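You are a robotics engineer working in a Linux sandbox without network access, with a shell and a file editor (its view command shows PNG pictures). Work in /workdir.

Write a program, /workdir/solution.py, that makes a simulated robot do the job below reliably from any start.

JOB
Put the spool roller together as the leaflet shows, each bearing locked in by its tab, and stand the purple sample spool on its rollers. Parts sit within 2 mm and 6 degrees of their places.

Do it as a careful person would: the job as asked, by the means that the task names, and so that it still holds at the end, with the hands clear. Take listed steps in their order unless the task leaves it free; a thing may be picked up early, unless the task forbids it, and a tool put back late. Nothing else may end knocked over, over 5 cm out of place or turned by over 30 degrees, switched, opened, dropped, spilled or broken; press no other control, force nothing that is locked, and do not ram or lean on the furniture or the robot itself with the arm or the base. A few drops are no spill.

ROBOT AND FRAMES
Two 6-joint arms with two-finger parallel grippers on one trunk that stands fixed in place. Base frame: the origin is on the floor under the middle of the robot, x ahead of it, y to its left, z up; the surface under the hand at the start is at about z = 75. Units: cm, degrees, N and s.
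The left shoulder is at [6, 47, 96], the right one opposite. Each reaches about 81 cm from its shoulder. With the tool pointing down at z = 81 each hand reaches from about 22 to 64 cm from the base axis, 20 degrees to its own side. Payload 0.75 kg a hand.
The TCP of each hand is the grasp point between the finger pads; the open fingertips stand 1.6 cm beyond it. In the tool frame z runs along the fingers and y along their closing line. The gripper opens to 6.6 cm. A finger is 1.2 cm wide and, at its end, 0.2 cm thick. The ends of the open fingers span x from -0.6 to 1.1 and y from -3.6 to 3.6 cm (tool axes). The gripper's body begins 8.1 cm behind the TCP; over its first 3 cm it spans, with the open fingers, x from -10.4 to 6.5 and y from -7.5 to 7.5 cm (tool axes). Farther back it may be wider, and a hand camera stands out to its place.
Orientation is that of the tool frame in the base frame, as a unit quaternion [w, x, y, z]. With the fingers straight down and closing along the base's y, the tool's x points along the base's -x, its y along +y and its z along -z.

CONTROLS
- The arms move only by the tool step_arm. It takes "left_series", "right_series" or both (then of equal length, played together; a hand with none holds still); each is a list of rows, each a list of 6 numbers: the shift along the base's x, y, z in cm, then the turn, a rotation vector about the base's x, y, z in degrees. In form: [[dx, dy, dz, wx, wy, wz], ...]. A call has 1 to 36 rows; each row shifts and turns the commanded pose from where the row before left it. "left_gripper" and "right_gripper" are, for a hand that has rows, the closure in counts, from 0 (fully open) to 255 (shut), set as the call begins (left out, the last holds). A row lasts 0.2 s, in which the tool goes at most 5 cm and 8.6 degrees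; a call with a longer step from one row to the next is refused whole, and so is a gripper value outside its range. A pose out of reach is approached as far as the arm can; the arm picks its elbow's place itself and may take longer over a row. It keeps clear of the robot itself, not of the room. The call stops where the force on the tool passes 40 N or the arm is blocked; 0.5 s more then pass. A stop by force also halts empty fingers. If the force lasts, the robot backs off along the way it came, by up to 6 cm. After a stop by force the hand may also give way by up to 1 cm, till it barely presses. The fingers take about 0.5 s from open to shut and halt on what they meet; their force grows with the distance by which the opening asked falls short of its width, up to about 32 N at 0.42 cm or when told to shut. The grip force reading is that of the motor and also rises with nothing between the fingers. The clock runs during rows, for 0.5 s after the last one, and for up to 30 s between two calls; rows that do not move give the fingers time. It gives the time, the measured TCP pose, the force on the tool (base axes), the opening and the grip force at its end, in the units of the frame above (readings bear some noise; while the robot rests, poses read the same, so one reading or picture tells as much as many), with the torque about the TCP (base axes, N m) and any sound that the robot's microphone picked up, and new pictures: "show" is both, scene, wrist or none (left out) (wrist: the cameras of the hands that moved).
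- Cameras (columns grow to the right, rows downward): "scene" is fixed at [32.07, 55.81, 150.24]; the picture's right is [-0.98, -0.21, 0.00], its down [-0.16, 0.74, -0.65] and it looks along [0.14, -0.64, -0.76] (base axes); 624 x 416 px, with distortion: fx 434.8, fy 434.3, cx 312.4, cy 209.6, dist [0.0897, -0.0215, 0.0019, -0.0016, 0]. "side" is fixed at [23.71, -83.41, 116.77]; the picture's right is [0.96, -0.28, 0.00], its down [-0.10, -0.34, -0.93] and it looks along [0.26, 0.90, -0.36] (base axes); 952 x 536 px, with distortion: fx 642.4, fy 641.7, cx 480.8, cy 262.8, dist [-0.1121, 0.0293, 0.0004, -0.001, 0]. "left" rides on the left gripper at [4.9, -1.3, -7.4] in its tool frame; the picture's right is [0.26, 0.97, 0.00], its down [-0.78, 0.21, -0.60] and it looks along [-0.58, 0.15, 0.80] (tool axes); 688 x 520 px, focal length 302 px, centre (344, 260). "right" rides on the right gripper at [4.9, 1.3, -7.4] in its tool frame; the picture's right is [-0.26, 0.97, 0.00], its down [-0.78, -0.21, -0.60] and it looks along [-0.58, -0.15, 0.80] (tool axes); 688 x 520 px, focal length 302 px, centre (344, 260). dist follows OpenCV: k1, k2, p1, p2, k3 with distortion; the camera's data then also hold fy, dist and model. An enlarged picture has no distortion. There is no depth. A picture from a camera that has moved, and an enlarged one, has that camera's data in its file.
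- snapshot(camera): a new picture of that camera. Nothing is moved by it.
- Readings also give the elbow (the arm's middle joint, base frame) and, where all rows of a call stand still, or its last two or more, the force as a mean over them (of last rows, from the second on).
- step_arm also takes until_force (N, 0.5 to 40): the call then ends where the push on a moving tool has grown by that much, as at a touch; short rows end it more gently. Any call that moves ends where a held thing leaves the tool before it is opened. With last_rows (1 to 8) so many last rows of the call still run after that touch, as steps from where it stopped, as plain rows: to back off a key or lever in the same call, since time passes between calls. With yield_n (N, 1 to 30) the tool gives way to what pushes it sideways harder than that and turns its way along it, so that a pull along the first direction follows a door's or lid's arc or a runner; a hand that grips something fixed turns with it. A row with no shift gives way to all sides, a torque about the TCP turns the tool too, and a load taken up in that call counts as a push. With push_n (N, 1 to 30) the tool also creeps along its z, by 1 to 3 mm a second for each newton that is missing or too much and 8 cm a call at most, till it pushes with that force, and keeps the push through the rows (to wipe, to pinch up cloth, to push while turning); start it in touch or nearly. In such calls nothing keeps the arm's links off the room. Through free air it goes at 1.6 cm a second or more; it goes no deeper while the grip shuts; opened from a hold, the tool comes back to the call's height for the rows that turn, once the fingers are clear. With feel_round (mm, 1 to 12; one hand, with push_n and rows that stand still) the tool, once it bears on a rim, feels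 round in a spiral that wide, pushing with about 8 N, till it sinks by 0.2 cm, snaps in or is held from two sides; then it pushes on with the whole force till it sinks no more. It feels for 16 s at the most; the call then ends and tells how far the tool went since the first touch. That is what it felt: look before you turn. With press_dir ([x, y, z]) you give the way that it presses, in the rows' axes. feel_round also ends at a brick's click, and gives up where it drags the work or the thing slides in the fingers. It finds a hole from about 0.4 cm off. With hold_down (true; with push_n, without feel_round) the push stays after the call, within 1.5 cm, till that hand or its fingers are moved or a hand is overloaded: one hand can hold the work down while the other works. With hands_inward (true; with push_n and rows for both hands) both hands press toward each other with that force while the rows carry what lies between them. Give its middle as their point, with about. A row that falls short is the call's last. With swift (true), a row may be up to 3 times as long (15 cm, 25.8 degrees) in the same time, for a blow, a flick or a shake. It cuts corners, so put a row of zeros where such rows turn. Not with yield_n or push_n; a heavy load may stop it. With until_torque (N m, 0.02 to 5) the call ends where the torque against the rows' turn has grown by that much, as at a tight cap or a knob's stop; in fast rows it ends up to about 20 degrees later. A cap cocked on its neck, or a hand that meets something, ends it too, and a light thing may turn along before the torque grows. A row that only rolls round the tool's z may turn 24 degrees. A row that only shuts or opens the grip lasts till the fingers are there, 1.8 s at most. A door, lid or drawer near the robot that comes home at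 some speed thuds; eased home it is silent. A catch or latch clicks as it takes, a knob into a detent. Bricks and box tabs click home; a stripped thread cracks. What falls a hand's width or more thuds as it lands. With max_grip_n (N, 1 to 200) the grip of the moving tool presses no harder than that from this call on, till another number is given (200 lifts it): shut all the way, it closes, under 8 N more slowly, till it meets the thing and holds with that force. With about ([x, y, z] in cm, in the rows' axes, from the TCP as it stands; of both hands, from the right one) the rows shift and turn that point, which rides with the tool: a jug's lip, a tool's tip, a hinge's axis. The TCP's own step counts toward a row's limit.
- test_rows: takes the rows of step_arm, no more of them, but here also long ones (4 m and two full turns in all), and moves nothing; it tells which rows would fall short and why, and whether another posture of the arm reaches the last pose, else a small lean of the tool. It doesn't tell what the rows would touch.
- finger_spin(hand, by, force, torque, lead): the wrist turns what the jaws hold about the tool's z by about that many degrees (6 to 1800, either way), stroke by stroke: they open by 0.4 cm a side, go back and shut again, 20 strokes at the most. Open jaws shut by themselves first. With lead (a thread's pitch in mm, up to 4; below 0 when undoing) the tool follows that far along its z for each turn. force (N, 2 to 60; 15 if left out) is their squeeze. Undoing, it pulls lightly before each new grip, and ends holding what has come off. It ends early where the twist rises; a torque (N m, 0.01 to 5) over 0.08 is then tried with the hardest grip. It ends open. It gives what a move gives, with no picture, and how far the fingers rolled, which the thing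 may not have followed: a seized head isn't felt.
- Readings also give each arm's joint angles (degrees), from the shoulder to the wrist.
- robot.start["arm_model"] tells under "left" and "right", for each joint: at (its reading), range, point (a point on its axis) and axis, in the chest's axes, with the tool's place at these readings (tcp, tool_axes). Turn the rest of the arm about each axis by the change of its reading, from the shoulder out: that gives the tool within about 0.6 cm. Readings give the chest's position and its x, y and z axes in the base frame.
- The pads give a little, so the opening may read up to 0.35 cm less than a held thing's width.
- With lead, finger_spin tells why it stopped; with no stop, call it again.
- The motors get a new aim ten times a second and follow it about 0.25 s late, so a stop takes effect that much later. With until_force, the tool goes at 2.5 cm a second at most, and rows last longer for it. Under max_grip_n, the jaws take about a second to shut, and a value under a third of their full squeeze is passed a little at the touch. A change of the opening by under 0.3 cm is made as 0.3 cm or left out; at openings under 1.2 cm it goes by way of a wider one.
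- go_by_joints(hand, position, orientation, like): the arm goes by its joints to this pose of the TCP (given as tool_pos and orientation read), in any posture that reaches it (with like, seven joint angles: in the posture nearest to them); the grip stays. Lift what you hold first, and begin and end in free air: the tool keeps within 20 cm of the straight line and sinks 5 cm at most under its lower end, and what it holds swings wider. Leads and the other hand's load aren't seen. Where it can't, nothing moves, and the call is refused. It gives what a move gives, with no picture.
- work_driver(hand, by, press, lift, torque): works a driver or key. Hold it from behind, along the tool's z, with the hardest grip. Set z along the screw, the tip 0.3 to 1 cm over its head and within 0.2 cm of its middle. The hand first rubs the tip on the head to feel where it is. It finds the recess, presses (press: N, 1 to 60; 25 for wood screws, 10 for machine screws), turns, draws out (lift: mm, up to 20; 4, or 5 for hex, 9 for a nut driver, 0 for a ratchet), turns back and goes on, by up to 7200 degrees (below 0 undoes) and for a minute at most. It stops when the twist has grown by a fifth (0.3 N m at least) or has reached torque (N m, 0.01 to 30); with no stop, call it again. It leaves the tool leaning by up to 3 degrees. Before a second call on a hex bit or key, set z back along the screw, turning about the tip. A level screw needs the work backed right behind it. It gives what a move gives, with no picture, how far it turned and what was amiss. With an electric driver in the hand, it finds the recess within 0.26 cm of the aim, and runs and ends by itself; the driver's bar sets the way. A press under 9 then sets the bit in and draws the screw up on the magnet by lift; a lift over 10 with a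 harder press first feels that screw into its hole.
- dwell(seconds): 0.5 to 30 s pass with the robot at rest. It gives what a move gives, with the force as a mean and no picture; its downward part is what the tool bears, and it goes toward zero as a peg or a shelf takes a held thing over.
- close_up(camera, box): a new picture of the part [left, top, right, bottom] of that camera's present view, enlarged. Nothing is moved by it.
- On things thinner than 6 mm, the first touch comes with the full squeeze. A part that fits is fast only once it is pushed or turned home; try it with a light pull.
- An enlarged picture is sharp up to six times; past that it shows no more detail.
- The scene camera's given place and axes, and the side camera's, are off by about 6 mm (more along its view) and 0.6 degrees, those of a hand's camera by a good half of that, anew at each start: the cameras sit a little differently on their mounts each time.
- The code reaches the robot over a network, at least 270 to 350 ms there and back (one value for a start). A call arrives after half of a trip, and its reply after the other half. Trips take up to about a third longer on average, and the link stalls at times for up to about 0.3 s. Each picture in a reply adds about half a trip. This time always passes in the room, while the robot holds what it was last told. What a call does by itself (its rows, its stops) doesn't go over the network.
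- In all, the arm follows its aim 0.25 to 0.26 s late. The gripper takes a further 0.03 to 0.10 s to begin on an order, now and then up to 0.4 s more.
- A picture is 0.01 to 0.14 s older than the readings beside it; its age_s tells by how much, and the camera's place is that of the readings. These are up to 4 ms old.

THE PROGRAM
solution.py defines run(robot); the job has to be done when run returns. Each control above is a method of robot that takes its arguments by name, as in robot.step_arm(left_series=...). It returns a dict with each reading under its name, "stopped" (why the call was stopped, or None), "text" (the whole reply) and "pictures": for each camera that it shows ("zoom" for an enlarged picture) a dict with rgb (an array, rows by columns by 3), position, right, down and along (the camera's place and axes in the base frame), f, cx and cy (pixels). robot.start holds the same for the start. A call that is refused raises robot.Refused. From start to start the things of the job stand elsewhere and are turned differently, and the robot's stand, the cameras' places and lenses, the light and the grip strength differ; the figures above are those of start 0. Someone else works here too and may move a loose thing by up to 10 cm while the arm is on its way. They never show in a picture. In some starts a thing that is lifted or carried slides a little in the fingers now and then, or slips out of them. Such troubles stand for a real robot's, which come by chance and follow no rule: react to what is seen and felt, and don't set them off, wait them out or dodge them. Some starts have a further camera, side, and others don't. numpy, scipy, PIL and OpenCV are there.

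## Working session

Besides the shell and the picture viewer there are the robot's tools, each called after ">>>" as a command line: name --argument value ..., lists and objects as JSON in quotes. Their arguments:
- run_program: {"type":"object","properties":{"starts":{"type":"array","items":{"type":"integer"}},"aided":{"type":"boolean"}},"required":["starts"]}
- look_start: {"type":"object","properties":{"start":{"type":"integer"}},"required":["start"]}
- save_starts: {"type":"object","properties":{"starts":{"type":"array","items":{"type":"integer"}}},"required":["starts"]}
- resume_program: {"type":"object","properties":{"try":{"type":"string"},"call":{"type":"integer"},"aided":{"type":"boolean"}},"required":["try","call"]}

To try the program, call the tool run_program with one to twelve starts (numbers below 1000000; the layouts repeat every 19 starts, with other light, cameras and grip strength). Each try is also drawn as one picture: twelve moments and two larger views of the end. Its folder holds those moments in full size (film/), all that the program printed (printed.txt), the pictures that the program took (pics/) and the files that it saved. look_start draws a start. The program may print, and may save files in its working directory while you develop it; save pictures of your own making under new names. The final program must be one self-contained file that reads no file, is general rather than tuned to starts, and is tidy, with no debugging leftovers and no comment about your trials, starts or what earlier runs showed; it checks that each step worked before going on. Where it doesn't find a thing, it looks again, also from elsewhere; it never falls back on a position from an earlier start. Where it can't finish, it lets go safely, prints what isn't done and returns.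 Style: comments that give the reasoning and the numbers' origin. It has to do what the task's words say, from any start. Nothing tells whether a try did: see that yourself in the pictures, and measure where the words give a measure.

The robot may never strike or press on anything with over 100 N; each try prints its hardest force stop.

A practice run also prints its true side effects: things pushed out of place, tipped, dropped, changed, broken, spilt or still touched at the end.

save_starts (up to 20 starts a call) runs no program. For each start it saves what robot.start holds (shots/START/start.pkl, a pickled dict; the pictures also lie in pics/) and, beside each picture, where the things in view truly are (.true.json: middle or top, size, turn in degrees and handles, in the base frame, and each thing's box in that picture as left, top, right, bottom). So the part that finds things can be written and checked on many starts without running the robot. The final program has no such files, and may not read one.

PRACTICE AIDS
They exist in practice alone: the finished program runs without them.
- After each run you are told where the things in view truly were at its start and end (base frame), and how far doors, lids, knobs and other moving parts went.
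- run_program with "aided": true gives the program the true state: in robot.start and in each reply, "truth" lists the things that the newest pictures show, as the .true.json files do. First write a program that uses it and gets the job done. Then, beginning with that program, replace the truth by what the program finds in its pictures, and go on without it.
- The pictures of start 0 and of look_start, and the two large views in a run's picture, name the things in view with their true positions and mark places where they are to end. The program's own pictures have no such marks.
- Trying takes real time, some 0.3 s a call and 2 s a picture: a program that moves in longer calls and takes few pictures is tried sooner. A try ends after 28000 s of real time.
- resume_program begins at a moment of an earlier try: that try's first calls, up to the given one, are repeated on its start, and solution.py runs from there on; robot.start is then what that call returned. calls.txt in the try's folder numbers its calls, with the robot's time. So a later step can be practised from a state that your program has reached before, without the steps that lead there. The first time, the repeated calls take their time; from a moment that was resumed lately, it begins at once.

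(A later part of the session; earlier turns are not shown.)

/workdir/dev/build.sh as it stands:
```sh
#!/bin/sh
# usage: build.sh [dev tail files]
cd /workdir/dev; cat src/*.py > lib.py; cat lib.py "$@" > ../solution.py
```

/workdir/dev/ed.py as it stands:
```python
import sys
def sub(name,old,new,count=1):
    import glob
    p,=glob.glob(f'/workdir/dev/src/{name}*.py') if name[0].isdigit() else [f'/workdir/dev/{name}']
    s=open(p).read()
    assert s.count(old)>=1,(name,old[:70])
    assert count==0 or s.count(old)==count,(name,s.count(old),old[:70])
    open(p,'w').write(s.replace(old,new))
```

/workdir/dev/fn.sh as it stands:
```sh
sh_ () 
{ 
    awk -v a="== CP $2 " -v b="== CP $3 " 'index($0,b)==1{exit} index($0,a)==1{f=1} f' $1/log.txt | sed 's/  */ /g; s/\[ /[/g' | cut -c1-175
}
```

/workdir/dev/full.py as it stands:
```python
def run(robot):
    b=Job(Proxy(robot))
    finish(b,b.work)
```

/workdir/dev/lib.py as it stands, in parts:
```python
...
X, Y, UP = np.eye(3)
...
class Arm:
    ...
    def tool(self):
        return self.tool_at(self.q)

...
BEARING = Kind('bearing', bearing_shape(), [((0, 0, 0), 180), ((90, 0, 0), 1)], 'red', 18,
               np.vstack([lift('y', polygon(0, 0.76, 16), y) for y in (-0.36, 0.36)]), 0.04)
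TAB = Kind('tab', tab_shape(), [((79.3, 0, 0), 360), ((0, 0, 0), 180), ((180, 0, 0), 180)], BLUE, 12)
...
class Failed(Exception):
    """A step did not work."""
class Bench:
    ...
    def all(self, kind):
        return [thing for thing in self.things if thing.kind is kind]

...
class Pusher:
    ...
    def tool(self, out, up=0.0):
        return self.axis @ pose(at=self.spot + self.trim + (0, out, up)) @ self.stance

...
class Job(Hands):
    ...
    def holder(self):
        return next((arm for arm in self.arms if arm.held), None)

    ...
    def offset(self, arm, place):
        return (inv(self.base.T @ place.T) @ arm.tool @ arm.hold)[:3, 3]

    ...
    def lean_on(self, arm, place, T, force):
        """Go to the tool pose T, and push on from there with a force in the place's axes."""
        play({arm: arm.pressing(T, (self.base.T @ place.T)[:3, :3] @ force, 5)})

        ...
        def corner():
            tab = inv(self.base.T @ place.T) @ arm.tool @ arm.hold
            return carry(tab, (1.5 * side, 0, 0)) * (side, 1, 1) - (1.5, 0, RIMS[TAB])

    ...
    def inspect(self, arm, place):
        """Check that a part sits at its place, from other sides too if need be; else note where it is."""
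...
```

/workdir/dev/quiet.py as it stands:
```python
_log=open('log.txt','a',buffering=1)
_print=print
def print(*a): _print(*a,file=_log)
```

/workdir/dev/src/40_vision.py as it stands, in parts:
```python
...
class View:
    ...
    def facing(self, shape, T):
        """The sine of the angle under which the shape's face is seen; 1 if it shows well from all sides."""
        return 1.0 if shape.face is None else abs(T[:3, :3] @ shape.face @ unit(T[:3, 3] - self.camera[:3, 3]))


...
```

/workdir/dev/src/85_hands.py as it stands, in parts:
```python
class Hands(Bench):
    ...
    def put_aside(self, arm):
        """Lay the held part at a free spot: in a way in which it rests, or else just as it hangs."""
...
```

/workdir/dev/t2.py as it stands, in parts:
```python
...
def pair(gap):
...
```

```bash
cd /workdir/runs; . ../dev/fn.sh; sh_ 025_start89 622 649 | head -22 | cut -c1-120; sh_ 025_start92 661 9999 | head -22| cut -c1-120; sh_ 025_start99 589 9999 | head -24| cut -c1-120; sed -n '/^def frame_shape/,/^def roller_shape/p;/^def tab_shape/,/^def guide/p' ../dev/src/20_shapes.py
```

```text
== CP 622 build_in tab t 1345 cpu 136 pics 164
 hold 624 True [0.01 -0. 0.01 -0. 0. -0. ] raw [-0.01 -0.01 0.05 -0.02 0.02 -0.01] lean 0 sp 0.00 sh 0.93 vw 0.67 col 1.
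 assembly 625 right True [-0.09 -0.14 0.01 0.07 0.04 0.55] z 75.01 whole 0.84 sp 0.07 sh 0.93 vw 0.78 col 0.97 p124_asm
 corner_in 625
 glide 630 [-0.5 -0.87 2.65 -0.22 18.19 0.02] F [0.4 0.1 4.3]
 glide 631 [-0.74 0.24 3.36 0.06 18.1 0.11] F [3.2 4.6 -0.9]
 glide 633 [-0.76 0.3 2.29 -0.22 18.31 0.03] F [0.4 1. 2.2]
 lean 634 [-0.76 0. 2.33 -0.12 18.08 0. ] F [-2.9 -4. 0.8]
 lean 635 [-0.82 -0.2 2.27 0.12 18.03 -0.19] F [-2.9 -5.5 0.3]
 lean 636 [-0.76 -0.22 2.07 0.21 17.78 -0.43] F [-2.5 -5.5 1.8]
 lean 637 [-0.19 -0.24 2.2 0.07 18.35 -0.08] F [4.8 3.2 -0.7]
 lean 638 [0.08 -0.34 2.18 0.24 10.34 -0.44] F [-2.2 -5.7 0.6]
 lean 639 [0.09 -0.37 2.05 0.26 5.31 -0.17] F [-2.2 -5.8 0.4]
 lean 640 [0.08 -0.35 1.84 -0.08 3.89 -0.18] F [-2.5 -4.2 1.6]
 lean 641 [-0.07 -0.12 1.29 0.25 0.28 -0.35] F [-3. -4. -0.8]
 seat 641
 glide 642 [-0.06 0.01 0.69 0.26 -0.07 -0.07] F [-2. -2.4 0.8]
 glide 643 [-0.11 -0.03 0.02 0.17 0. -0.1 ] F [1.8 0.8 3.3]
 assembly 648 right True [-0.05 -0.01 0. 0.03 -0.02 -0.03] z 75.01 whole 0.80 sp 0.12 sh 0.90 vw 0.62 col 0.97 p125_asm
 sits 649 right tab True [-0.04 0.05 -0.06 0.32 1.31 0.15] sp 0.00 sh 0.83 vw 0.62 col 0.96 p126_sits
== CP 661 build_in tab t 1453 cpu 137 pics 173
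 hold 663 True [-0.01 0. -0. 0. -0. 0. ] raw [-0.01 0.01 -0. 0.02 -0.07 -0. ] lean 49 sp 0.00 sh 0.81 vw 0.45 col 0.61 p
 assembly 665 right True [-0.03 -0.01 0.01 0.03 -0.11 -0.59] z 75.01 whole 0.86 sp 0.14 sh 0.91 vw 0.48 col 0.90 p124_as
 corner_in 666
 glide 670 [-0.27 -0.81 2.64 -0.11 17.53 -0.09] F [-2.5 -2.3 6.9]
 glide 671 [-0.7 0.37 3.34 -0. 17.75 0.28] F [4.1 2. -2.2]
 glide 672 [-0.6 0.52 2.08 0.06 17.83 -0.04] F [0.6 0.8 1.1]
 lean 673 [-0.61 0.13 2.11 0.04 17.76 -0.19] F [-2.8 -2.3 2.1]
 lean 674 [-0.7 -0.09 2.1 -0.09 18.01 0.51] F [-4.6 -4.7 2.4]
 lean 675 [-0.78 -0.1 2.02 0.21 17.93 -0.19] F [1.8 0. -2. ]
 lean 676 [-0.02 -0.13 2.25 0.07 17.81 -0.04] F [4. 0.8 -3.4]
 lean 677 [0.05 -0.18 2.14 0.19 10.1 -0.18] F [-3.6 -4.2 0.6]
 lean 678 [0.14 -0.19 2.07 -0.17 5.07 -0.32] F [-2.6 -2.9 1. ]
 lean 679 [0.02 -0.14 1.73 -0.19 3.75 -0.49] F [-3.5 -5.4 2.5]
 lean 680 [0.02 -0.06 0.9 0.09 -0. -0.34] F [-4.6 -2.3 0.7]
 seat 680
 glide 681 [0.06 -0.02 0.44 0.11 -0.29 -0.21] F [-4. -3.2 1.9]
 glide 682 [-0.07 -0.08 0.03 -0.09 0.18 -0.18] F [-4. -3.7 4.3]
 assembly 687 right True [0.09 0.07 -0.01 0.01 -0.15 0.24] z 75.01 whole 0.90 sp 0.06 sh 0.96 vw 0.59 col 0.95 p125_asm
 sits 688 right tab True [-0.02 -0.02 0.01 0. -0.46 0.33] sp 0.00 sh 0.99 vw 0.65 col 0.75 p126_sits
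== CP 688 build_in guide t 1502 cpu 139 pics 177
 look guide True [47.36 29.31 77.69] [0. 0. -0.01 0.01 -0.01 0.16] sp 0.02 sh 0.95 vw 0.91 col 1.00 p127_look_guide
== CP 589 build_in tab t 1276 cpu 121 pics 157
 hold 591 True [-0.1 -0.01 -0.06 -0. -0.02 0. ] raw [-0.01 0.01 -0.27 -0. -0.19 0. ] lean 50 sp 0.00 sh 0.65 vw 0.52 col
 assembly 593 right True [-0.03 -0.06 -0. 0.02 0.09 -0.03] z 74.99 whole 0.90 sp 0.00 sh 0.90 vw 0.45 col 0.94 p116_asm
 corner_in 594
 glide 596 [0.31 -0.91 2.88 -0.54 -18.26 -0.01] F [-5.5 -3.7 9.9]
 glide 597 [0.65 0.52 3.21 0.19 -18.17 0.13] F [3.7 1.7 -1.9]
 glide 598 [0.65 0.56 2.05 0.33 -18.12 0.01] F [0.8 0.1 1.9]
 lean 599 [0.74 0.01 2.08 0. -17.81 0.32] F [-2.6 -1.8 1.4]
 lean 600 [0.67 -0.26 2.1 0.1 -18.43 -0.21] F [-4.7 -3.3 1.1]
 lean 601 [0.64 -0.27 2.1 0.07 -18.02 0.06] F [-1.7 -2.6 -0.9]
 lean 602 [0.05 -0.24 2.07 0.12 -18.52 -0.06] F [-4.3 -2.1 3.2]
 lean 603 [-0.04 -0.19 1.95 0.29 -10.04 0.6 ] F [4. 1.2 -2.2]
 lean 604 [-0.05 -0.26 1.89 -0. -5.16 0.54] F [2.9 1.8 -2. ]
 lean 605 [-0.05 -0.26 1.56 -0.05 -3.51 0.83] F [-0.8 0. 1.4]
 lean 606 [-0.08 -0.12 0.97 0.11 -0.08 0.38] F [3.8 1.9 -2.1]
 seat 606
 glide 607 [0.01 -0.05 0.29 0.24 -0.26 0.19] F [-0.5 -0.3 1.6]
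 glide 608 [-0. -0.17 0.03 -0.36 -0.38 0.17] F [-3.3 -2.2 8.4]
 assembly 613 right True [0.03 0.02 0. 0.09 0.04 0.12] z 74.99 whole 0.82 sp 0.02 sh 0.94 vw 0.72 col 0.89 p117_asm
 sits 614 right tab True [-0.04 -0.06 -0.08 -1.59 0.32 -0.1 ] sp 0.00 sh 0.98 vw 0.67 col 0.80 p118_sits
== CP 614 build_in tab t 1321 cpu 123 pics 161
 look tab True [41.35 -38.54 75.85] [-0.12 -0.01 -0.01 -0.04 -0.03 0.29] sp 0.00 sh 0.96 vw 0.98 col 1.00 p119_look_tab
 take 618 right tab cost 4.0 w 2.20 gap 3.10 lean 26 [41.35 -38.54 75.85]
 last look 0.93 p120_lastlook
def frame_shape():
    """Origin under the middle of the plate; x along it, y toward the housings, z up."""
    s = Shape(0.25)
    t = 0.567
    s.box(-5.2, 5.2, -t, t, 0, 1.4)
    for m in (-1, 1):
        c, seat = m * SEAT_X, (SEAT_Z, m * SEAT_X)
        pocket = drum('y', seat, 1.12, t - 0.72, 3)
        for k, end in ((m, m * 5.2), (-m, 0)):
            s.prism('y', [(1.4, end), (5, end), (5, c + k * 0.587), (4.8, c + k * 0.417),
                          (1.4, c + k * 0.417)], -t, t, cut=pocket)
            s.box(c + k * 1.525, c + k * 1.9, t, 1.189, 2.8, 4.98)
            s.box(c + k * 1.213, c + k * 1.525, 0.93, 1.189, 2.8, 4.98)
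            s.line((c + k * 0.934, t, 2.8), (c + k * 0.934, 1.937, 2.8))
        s.box(c - 0.417, c + 0.417, -t, t, 1.4, 2.98, cut=pocket)
        s.box(c - 1.9, c + 1.9, t, 1.937, 1.9, 2.8, cut=drum('y', seat, 1.11, t - 0.01, 3))
        for radius, y in ((1.12, t), (1.12, t - 0.72), (1.11, 1.937)):
            s.circle('y', seat, radius, y)
    return s.done()


def tab_shape():
def tab_shape():
    """Origin under the middle of the blade; x along its width, z up to the rounded head."""
    """Origin under the middle of the blade; x along its width, z up to the rounded head."""
    s = Shape(0.15)
    s = Shape(0.15)
    s.prism('x', [(-0.1, 0), (0.1, 0), (0.15, 0.13), (0.15, 2.4), (-0.15, 2.4), (-0.15, 0.13)], -1.5, 1.5)
    s.prism('x', [(-0.1, 0), (0.1, 0), (0.15, 0.13), (0.15, 2.4), (-0.15, 2.4), (-0.15, 0.13)], -1.5, 1.5)
    r = 0.1
    r = 0.1
    low, high = np.array([-1.1, -0.6, 2.4]) + r, np.array([1.1, 0.6, 3.6]) - r
    low, high = np.array([-1.1, -0.6, 2.4]) + r, np.array([1.1, 0.6, 3.6]) - r
    for axis, (a, b, c) in AXES.items():
    for axis, (a, b, c) in AXES.items():
        grown = np.eye(3)[c] * r
        grown = np.eye(3)[c] * r
        s.box(*np.c_[low - grown, high + grown].ravel(), edges=False)
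        s.box(*np.c_[low - grown, high + grown].ravel(), edges=False)
        for centre in itertools.product((low[a], high[a]), (low[b], high[b])):
        for centre in itertools.product((low[a], high[a]), (low[b], high[b])):
            s.cylinder(axis, centre, r, low[c], high[c], rims=False)
            s.cylinder(axis, centre, r, low[c], high[c], rims=False)
    return s.done()
    return s.done()




def bearing_shape():
def bearing_shape():
    """A 608 bearing about the y axis, with the rims of its red seal."""
    """A 608 bearing about the y axis, with the rims of its red seal."""
    s = Shape(0.15)
    s = Shape(0.15)
    s.face = Y
    s.face = Y
    s.cylinder('y', (0, 0), 1.1, -0.35, 0.35, cut=drum('y', (0, 0), 0.4, -1, 1))
    s.cylinder('y', (0, 0), 1.1, -0.35, 0.35, cut=drum('y', (0, 0), 0.4, -1, 1))
    for y, radius in itertools.product((-0.35, 0.35), (0.4, 0.6, 0.925)):
    for y, radius in itertools.product((-0.35, 0.35), (0.4, 0.6, 0.925)):
        s.circle('y', (0, 0), radius, y, drawn=True)
        s.circle('y', (0, 0), radius, y, drawn=True)
    return s.done()
    return s.done()




def roller_shape():
def roller_shape():
    """Body, flanges and stubs about the y axis."""
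    s = Shape(0.2)
    s.cylinder('y', (0, 0), 0.9, -2.7, 2.7)
    for m in (-1, 1):
        s.cylinder('y', (0, 0), 1.3, m * 2.7, m * 3.0)
        s.cylinder('y', (0, 0), 0.39, m * 3.0, m * 4.15)
    return s.done()


def guide_shape():
```

```bash
cd /workdir/dev; python3 - <<'EOF'
from ed import sub
sub('90','''        self.lean_on(arm, place, tool(side, 0, face + 0.05, 1.1, 0, swing / 2), -UP)
''','''        self.lean_on(arm, place, tool(side, 0, face + 0.05, 1.1, 0, swing / 2), -UP)
        if corner()[2] > -0.75:
            # It stands on the bearing, 5 mm under the rim: lift it, and go down along the rails' lips instead.
            for dip, down in ((0.3, 0), (1.1, 1)):
                self.lean_on(arm, place, tool(side, 0, face + 0.3, dip, 0), (0, 0.6, -down))
''')
sub('90','''        if self.offset(arm, place)[2] > 0.25:
            raise Failed(f'the {place.kind.name} does not go down')''','''        if self.offset(arm, place)[2] > (0.4 if place.kind is TAB else 0.25):
            raise Failed(f'the {place.kind.name} does not go down')''')
EOF
cd ../runs; for r in 025_start*; do echo -n "$r "; grep 'sits.*spool' $r/log.txt | sed 's/  */ /g; s/\[ /[/g' | cut -c1-120; echo; done | grep spool;  . ../dev/fn.sh; sh_ 025_start89 435 535 | grep -v 'assembly'| cut -c1-140 | head -70
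```

```text
025_start88  sits 757 right spool True [0.01 0.19 -0.06 0.43 -0. 0.11] sp 0.02 sh 0.98 vw 0.98 col 0.61 p156_sits
025_start89  sits 851 right spool True [-0.06 0.2 -0.03 -0.18 -0. -0.15] sp 0.00 sh 0.93 vw 0.62 col 0.67 p158_sits
025_start90  sits 767 right spool True [0.02 0.07 -0.08 -0.11 -0. -0.15] sp 0.00 sh 0.96 vw 0.98 col 0.75 p144_sits
025_start92  sits 792 right spool True [-0.02 -0.09 -0.12 0.14 -0. 0.58] sp 0.00 sh 0.99 vw 0.91 col 0.82 p142_sits
025_start94  sits 747 right spool True [-0.04 0.17 -0.04 0.11 0. 0.01] sp 0.00 sh 0.98 vw 0.88 col 0.73 p149_sits
025_start95  sits 743 right spool True [0.06 0.05 -0.05 -0.12 -0. -0.1 ] sp 0.00 sh 0.96 vw 0.94 col 0.73 p137_sits
025_start96  sits 711 right spool True [-0.06 0.09 -0.14 -0.34 -0. -0.12] sp 0.00 sh 1.00 vw 0.76 col 0.67 p135_sits
025_start97  sits 756 right spool True [0.07 0.05 -0.08 -0.3 0. -0.05] sp 0.00 sh 0.96 vw 0.93 col 0.73 p138_sits
025_start99  sits 750 right spool True [-0.02 -0.13 -0.04 0.01 0. 0.03] sp 0.00 sh 0.98 vw 0.84 col 0.72 p140_sits
== CP 435 push_home bearing t 936 cpu 105 pics 126
 sits 439 left bearing True [-0.01 0.13 -0.05 0.05 -0. 0.19] out 1.60 sp 0.76 sh 0.90 vw 0.98 col 1.00 p088_sits
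 sits 441 right bearing True [0. 0.07 0.03 -0.08 -0. -0.06] out 1.50 sp 0.76 sh 0.85 vw 0.98 col 1.00 p090_sits
 push 0.14 0.3 -> 1.94 [0.03 1.9 -0.19] [0.15 1.98 -0.35] [-1.5 1.3 2.1] [-2.6 -2.5 0.4]
 push 0.3 0.3 -> 1.61 [-0.14 1.59 -0.23] [-0.04 1.63 -0.06] [-3.2 2.2 1.4] [-3.4 -2.8 1. ]
 push 0.3 0.3 -> 1.26 [0.06 1.29 -0.24] [-0.08 1.24 -0.2 ] [-3.2 2.8 2.3] [-3.7 -1.8 2.5]
 push 0.3 0.3 -> 0.90 [0.03 0.98 -0.29] [0. 0.81 -0.29] [-2.8 3.7 1. ] [-3.5 -2.4 1. ]
 push 0.14 0.3 -> 0.72 [-0.02 0.84 -0.35] [-0.04 0.6 -0.25] [-3.1 1.9 1.8] [-3.9 -3.4 1.8]
 push 0.14 0.3 -> 0.61 [-0.06 0.65 -0.41] [-0.13 0.56 -0.22] [-4.1 2.9 1.2] [-3.8 -3.1 1.3]
 push 0.14 0.3 -> 0.59 [0.11 0.61 -0.41] [-0.18 0.57 -0.27] [-3.9 3.3 2.1] [-1.5 -3. 2.4]
 push 0.14 1 -> 0.58 [0.21 0.52 -0.36] [0.12 0.64 -0.58] [3.2 -0.6 -2. ] [2.5 -1.8 0.1]
 push -0.3 0 -> 0.78 [-0.28 0.78 -0.48] [0.31 0.77 -0.41] [4.4 -3.2 -2.9] [4.4 3.1 -3. ]
 push 0.14 0.3 -> 0.57 [0.04 0.59 -0.3 ] [-0.16 0.54 -0.3 ] [-3.4 1. 1.9] [-3.6 -2.8 2.3]
 push 0.14 0.3 -> 0.52 [0.1 0.51 -0.26] [-0.09 0.53 -0.47] [-3.9 3.2 2. ] [0.6 -2. 1.8]
 push 0.14 0.3 -> 0.43 [0.19 0.41 -0.29] [-0.14 0.45 -0.38] [-1.8 2.9 2.4] [0. -2.9 2.2]
 push 0.14 0.3 -> 0.37 [-0.15 0.4 -0.63] [0.18 0.33 -0.58] [1.4 0.2 1.1] [0.9 0.2 1.1]
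 push 0.14 0.3 -> 0.22 [-0.08 0.3 -0.52] [0.06 0.13 -0.31] [-2.9 1.3 1.6] [-4.6 -2.5 1.1]
 push 0.14 0.3 -> 0.17 [0.03 0.22 -0.49] [0.06 0.12 -0.32] [-4.8 3.7 2.4] [-3.2 -3. 2.6]
 push 0.14 0.3 -> 0.16 [0.13 0.19 -0.47] [0.02 0.13 -0.55] [-1. 3.1 0.1] [-3.2 -4.5 2.4]
 push 0.14 2 -> 0.13 [-0.07 0.15 -0.49] [-0.13 0.12 -0.62] [-0.3 3.1 -0.8] [-3.2 -7.5 2. ]
 push -0.3 0 -> 0.41 [-0.13 0.58 -0.46] [0.17 0.24 -0.57] [4. -3.3 -2.9] [4. 2.3 -1.6]
 sits 477 left bearing True [0.01 -1.31 -0.03 -0.38 -0. 0.06] out 0.16 sp 0.80 sh 0.96 vw 0.61 col 1.00 p092_sits
 sits 481 right bearing True [-0.01 -1.3 -0.02 -0.33 -0. -0.31] out 0.17 sp 0.76 sh 0.89 vw 0.58 col 1.00 p094_sits
 sits 485 left bearing True [-0.01 -1.3 -0.03 -0.41 -0. -0.19] out 0.17 sp 0.73 sh 0.94 vw 0.57 col 1.00 p096_sits
 sits 489 right bearing False [0. -1.23 -0. 1.93 0. 0.64] out 1.50 sp 0.80 sh 0.61 vw 0.70 col 1.00 p098_sits
 sits 492 right bearing True [0.06 -0.7 -0.03 0.22 -0.01 -2.63] out 0.75 sp 0.72 sh 0.70 vw 0.69 col 0.95 p100_sits
Trying again: a bearing does not go home
 recover 492 [(6.54, array([3.56, -15.59, -29.42, -20.08, 19.22, -89.18]))]
== CP 492 push_home bearing t 1067 cpu 118 pics 140
 sits 496 left bearing True [-0. -1.31 -0.04 -0.26 0. -0.05] out 0.17 sp 0.85 sh 0.90 vw 0.60 col 1.00 p102_sits
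 sits 498 right bearing True [-0.01 -1.28 0.01 -0.04 0. 0.07] out 0.17 sp 0.81 sh 0.93 vw 0.62 col 1.00 p104_sits
 push 0.14 0.3 -> 0.53 [-0.09 0.56 -0.34] [0.06 0.5 -0.09] [0.9 0.9 -0.9] [-3.8 -1.7 0.7]
 push 0.14 0.3 -> 0.28 [-0.07 0.38 -0.27] [-0.08 0.18 -0.38] [-1.6 1.9 0.5] [-3.8 -3.2 2.3]
 push 0.14 0.3 -> 0.15 [-0.1 0.17 -0.27] [-0.03 0.13 -0.48] [-2.8 2.1 1.9] [-1.4 -1.1 0.5]
 push 0.14 0.3 -> 0.16 [-0.08 0.18 -0.27] [-0.02 0.13 -0.38] [-4.4 3.8 1.5] [-0.5 -3.2 -2.1]
 push 0.14 1 -> 0.13 [0.16 0.11 -0.24] [0.03 0.15 -0.45] [-0.9 3.1 1.1] [0.2 -4.3 -1.6]
 push -0.3 0 -> 0.29 [-0.03 0.38 -0.38] [0.27 0.2 -0.35] [4. -2.8 -2.6] [4.4 3. -2.5]
 sits 523 left bearing True [-0.01 -1.22 0.07 -0.13 0. -1.13] out 0.19 sp 0.87 sh 0.81 vw 0.81 col 1.00 p106_sits
 sits 527 right bearing True [-0. -1.27 0.01 0. -0. -0.22] out 0.18 sp 0.80 sh 0.94 vw 0.64 col 1.00 p108_sits
 sits 531 left bearing True [-0.02 -1.3 -0.04 -0.44 0. -0.15] out 0.18 sp 0.83 sh 0.93 vw 0.61 col 1.00 p110_sits
 sits 535 right bearing True [-0.04 -1.2 0.08 1.07 0. -1.22] out 0.20 sp 0.86 sh 0.79 vw 0.81 col 1.00 p112_sits
```

```bash
cd /workdir/dev; python3 - <<'EOF'
from ed import sub
sub('90','''        # The push squeezes the frames too, which may shift the other pair.
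        for place in itertools.chain(*self.groups):
            if place.kind is BEARING and place.thing:
                self.inspect(self.facing(place.thing), place)
        if not all(place.home for place in pair):
            raise Failed('a bearing does not go home')
''','''        # The push squeezes the frames too, which may shift the other pair.
        self.inspect_bearings()
        if not all(place.home for place in pair):
            raise Failed('a bearing does not go home')

    def inspect_bearings(self):
        for place in itertools.chain(*self.groups):
            if place.kind is BEARING and place.thing:
                self.inspect(self.facing(place.thing), place)
''')
sub('90','''        if self.holder() and failures % 3 == 0:
            self.put_aside(self.holder())
''','''        if self.holder() and failures % 3 == 0:
            kind = self.holder().held.kind
            self.put_aside(self.holder())
            if kind is TAB and failures:
                # A bearing that has crept out would bar the tab's way.
                self.inspect_bearings()
''')
EOF
./build.sh dbg.py quiet.py dev.py full.py; python3 lint.py
```

```text
undefined set()
attrs set()
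unused ['run'] []
```

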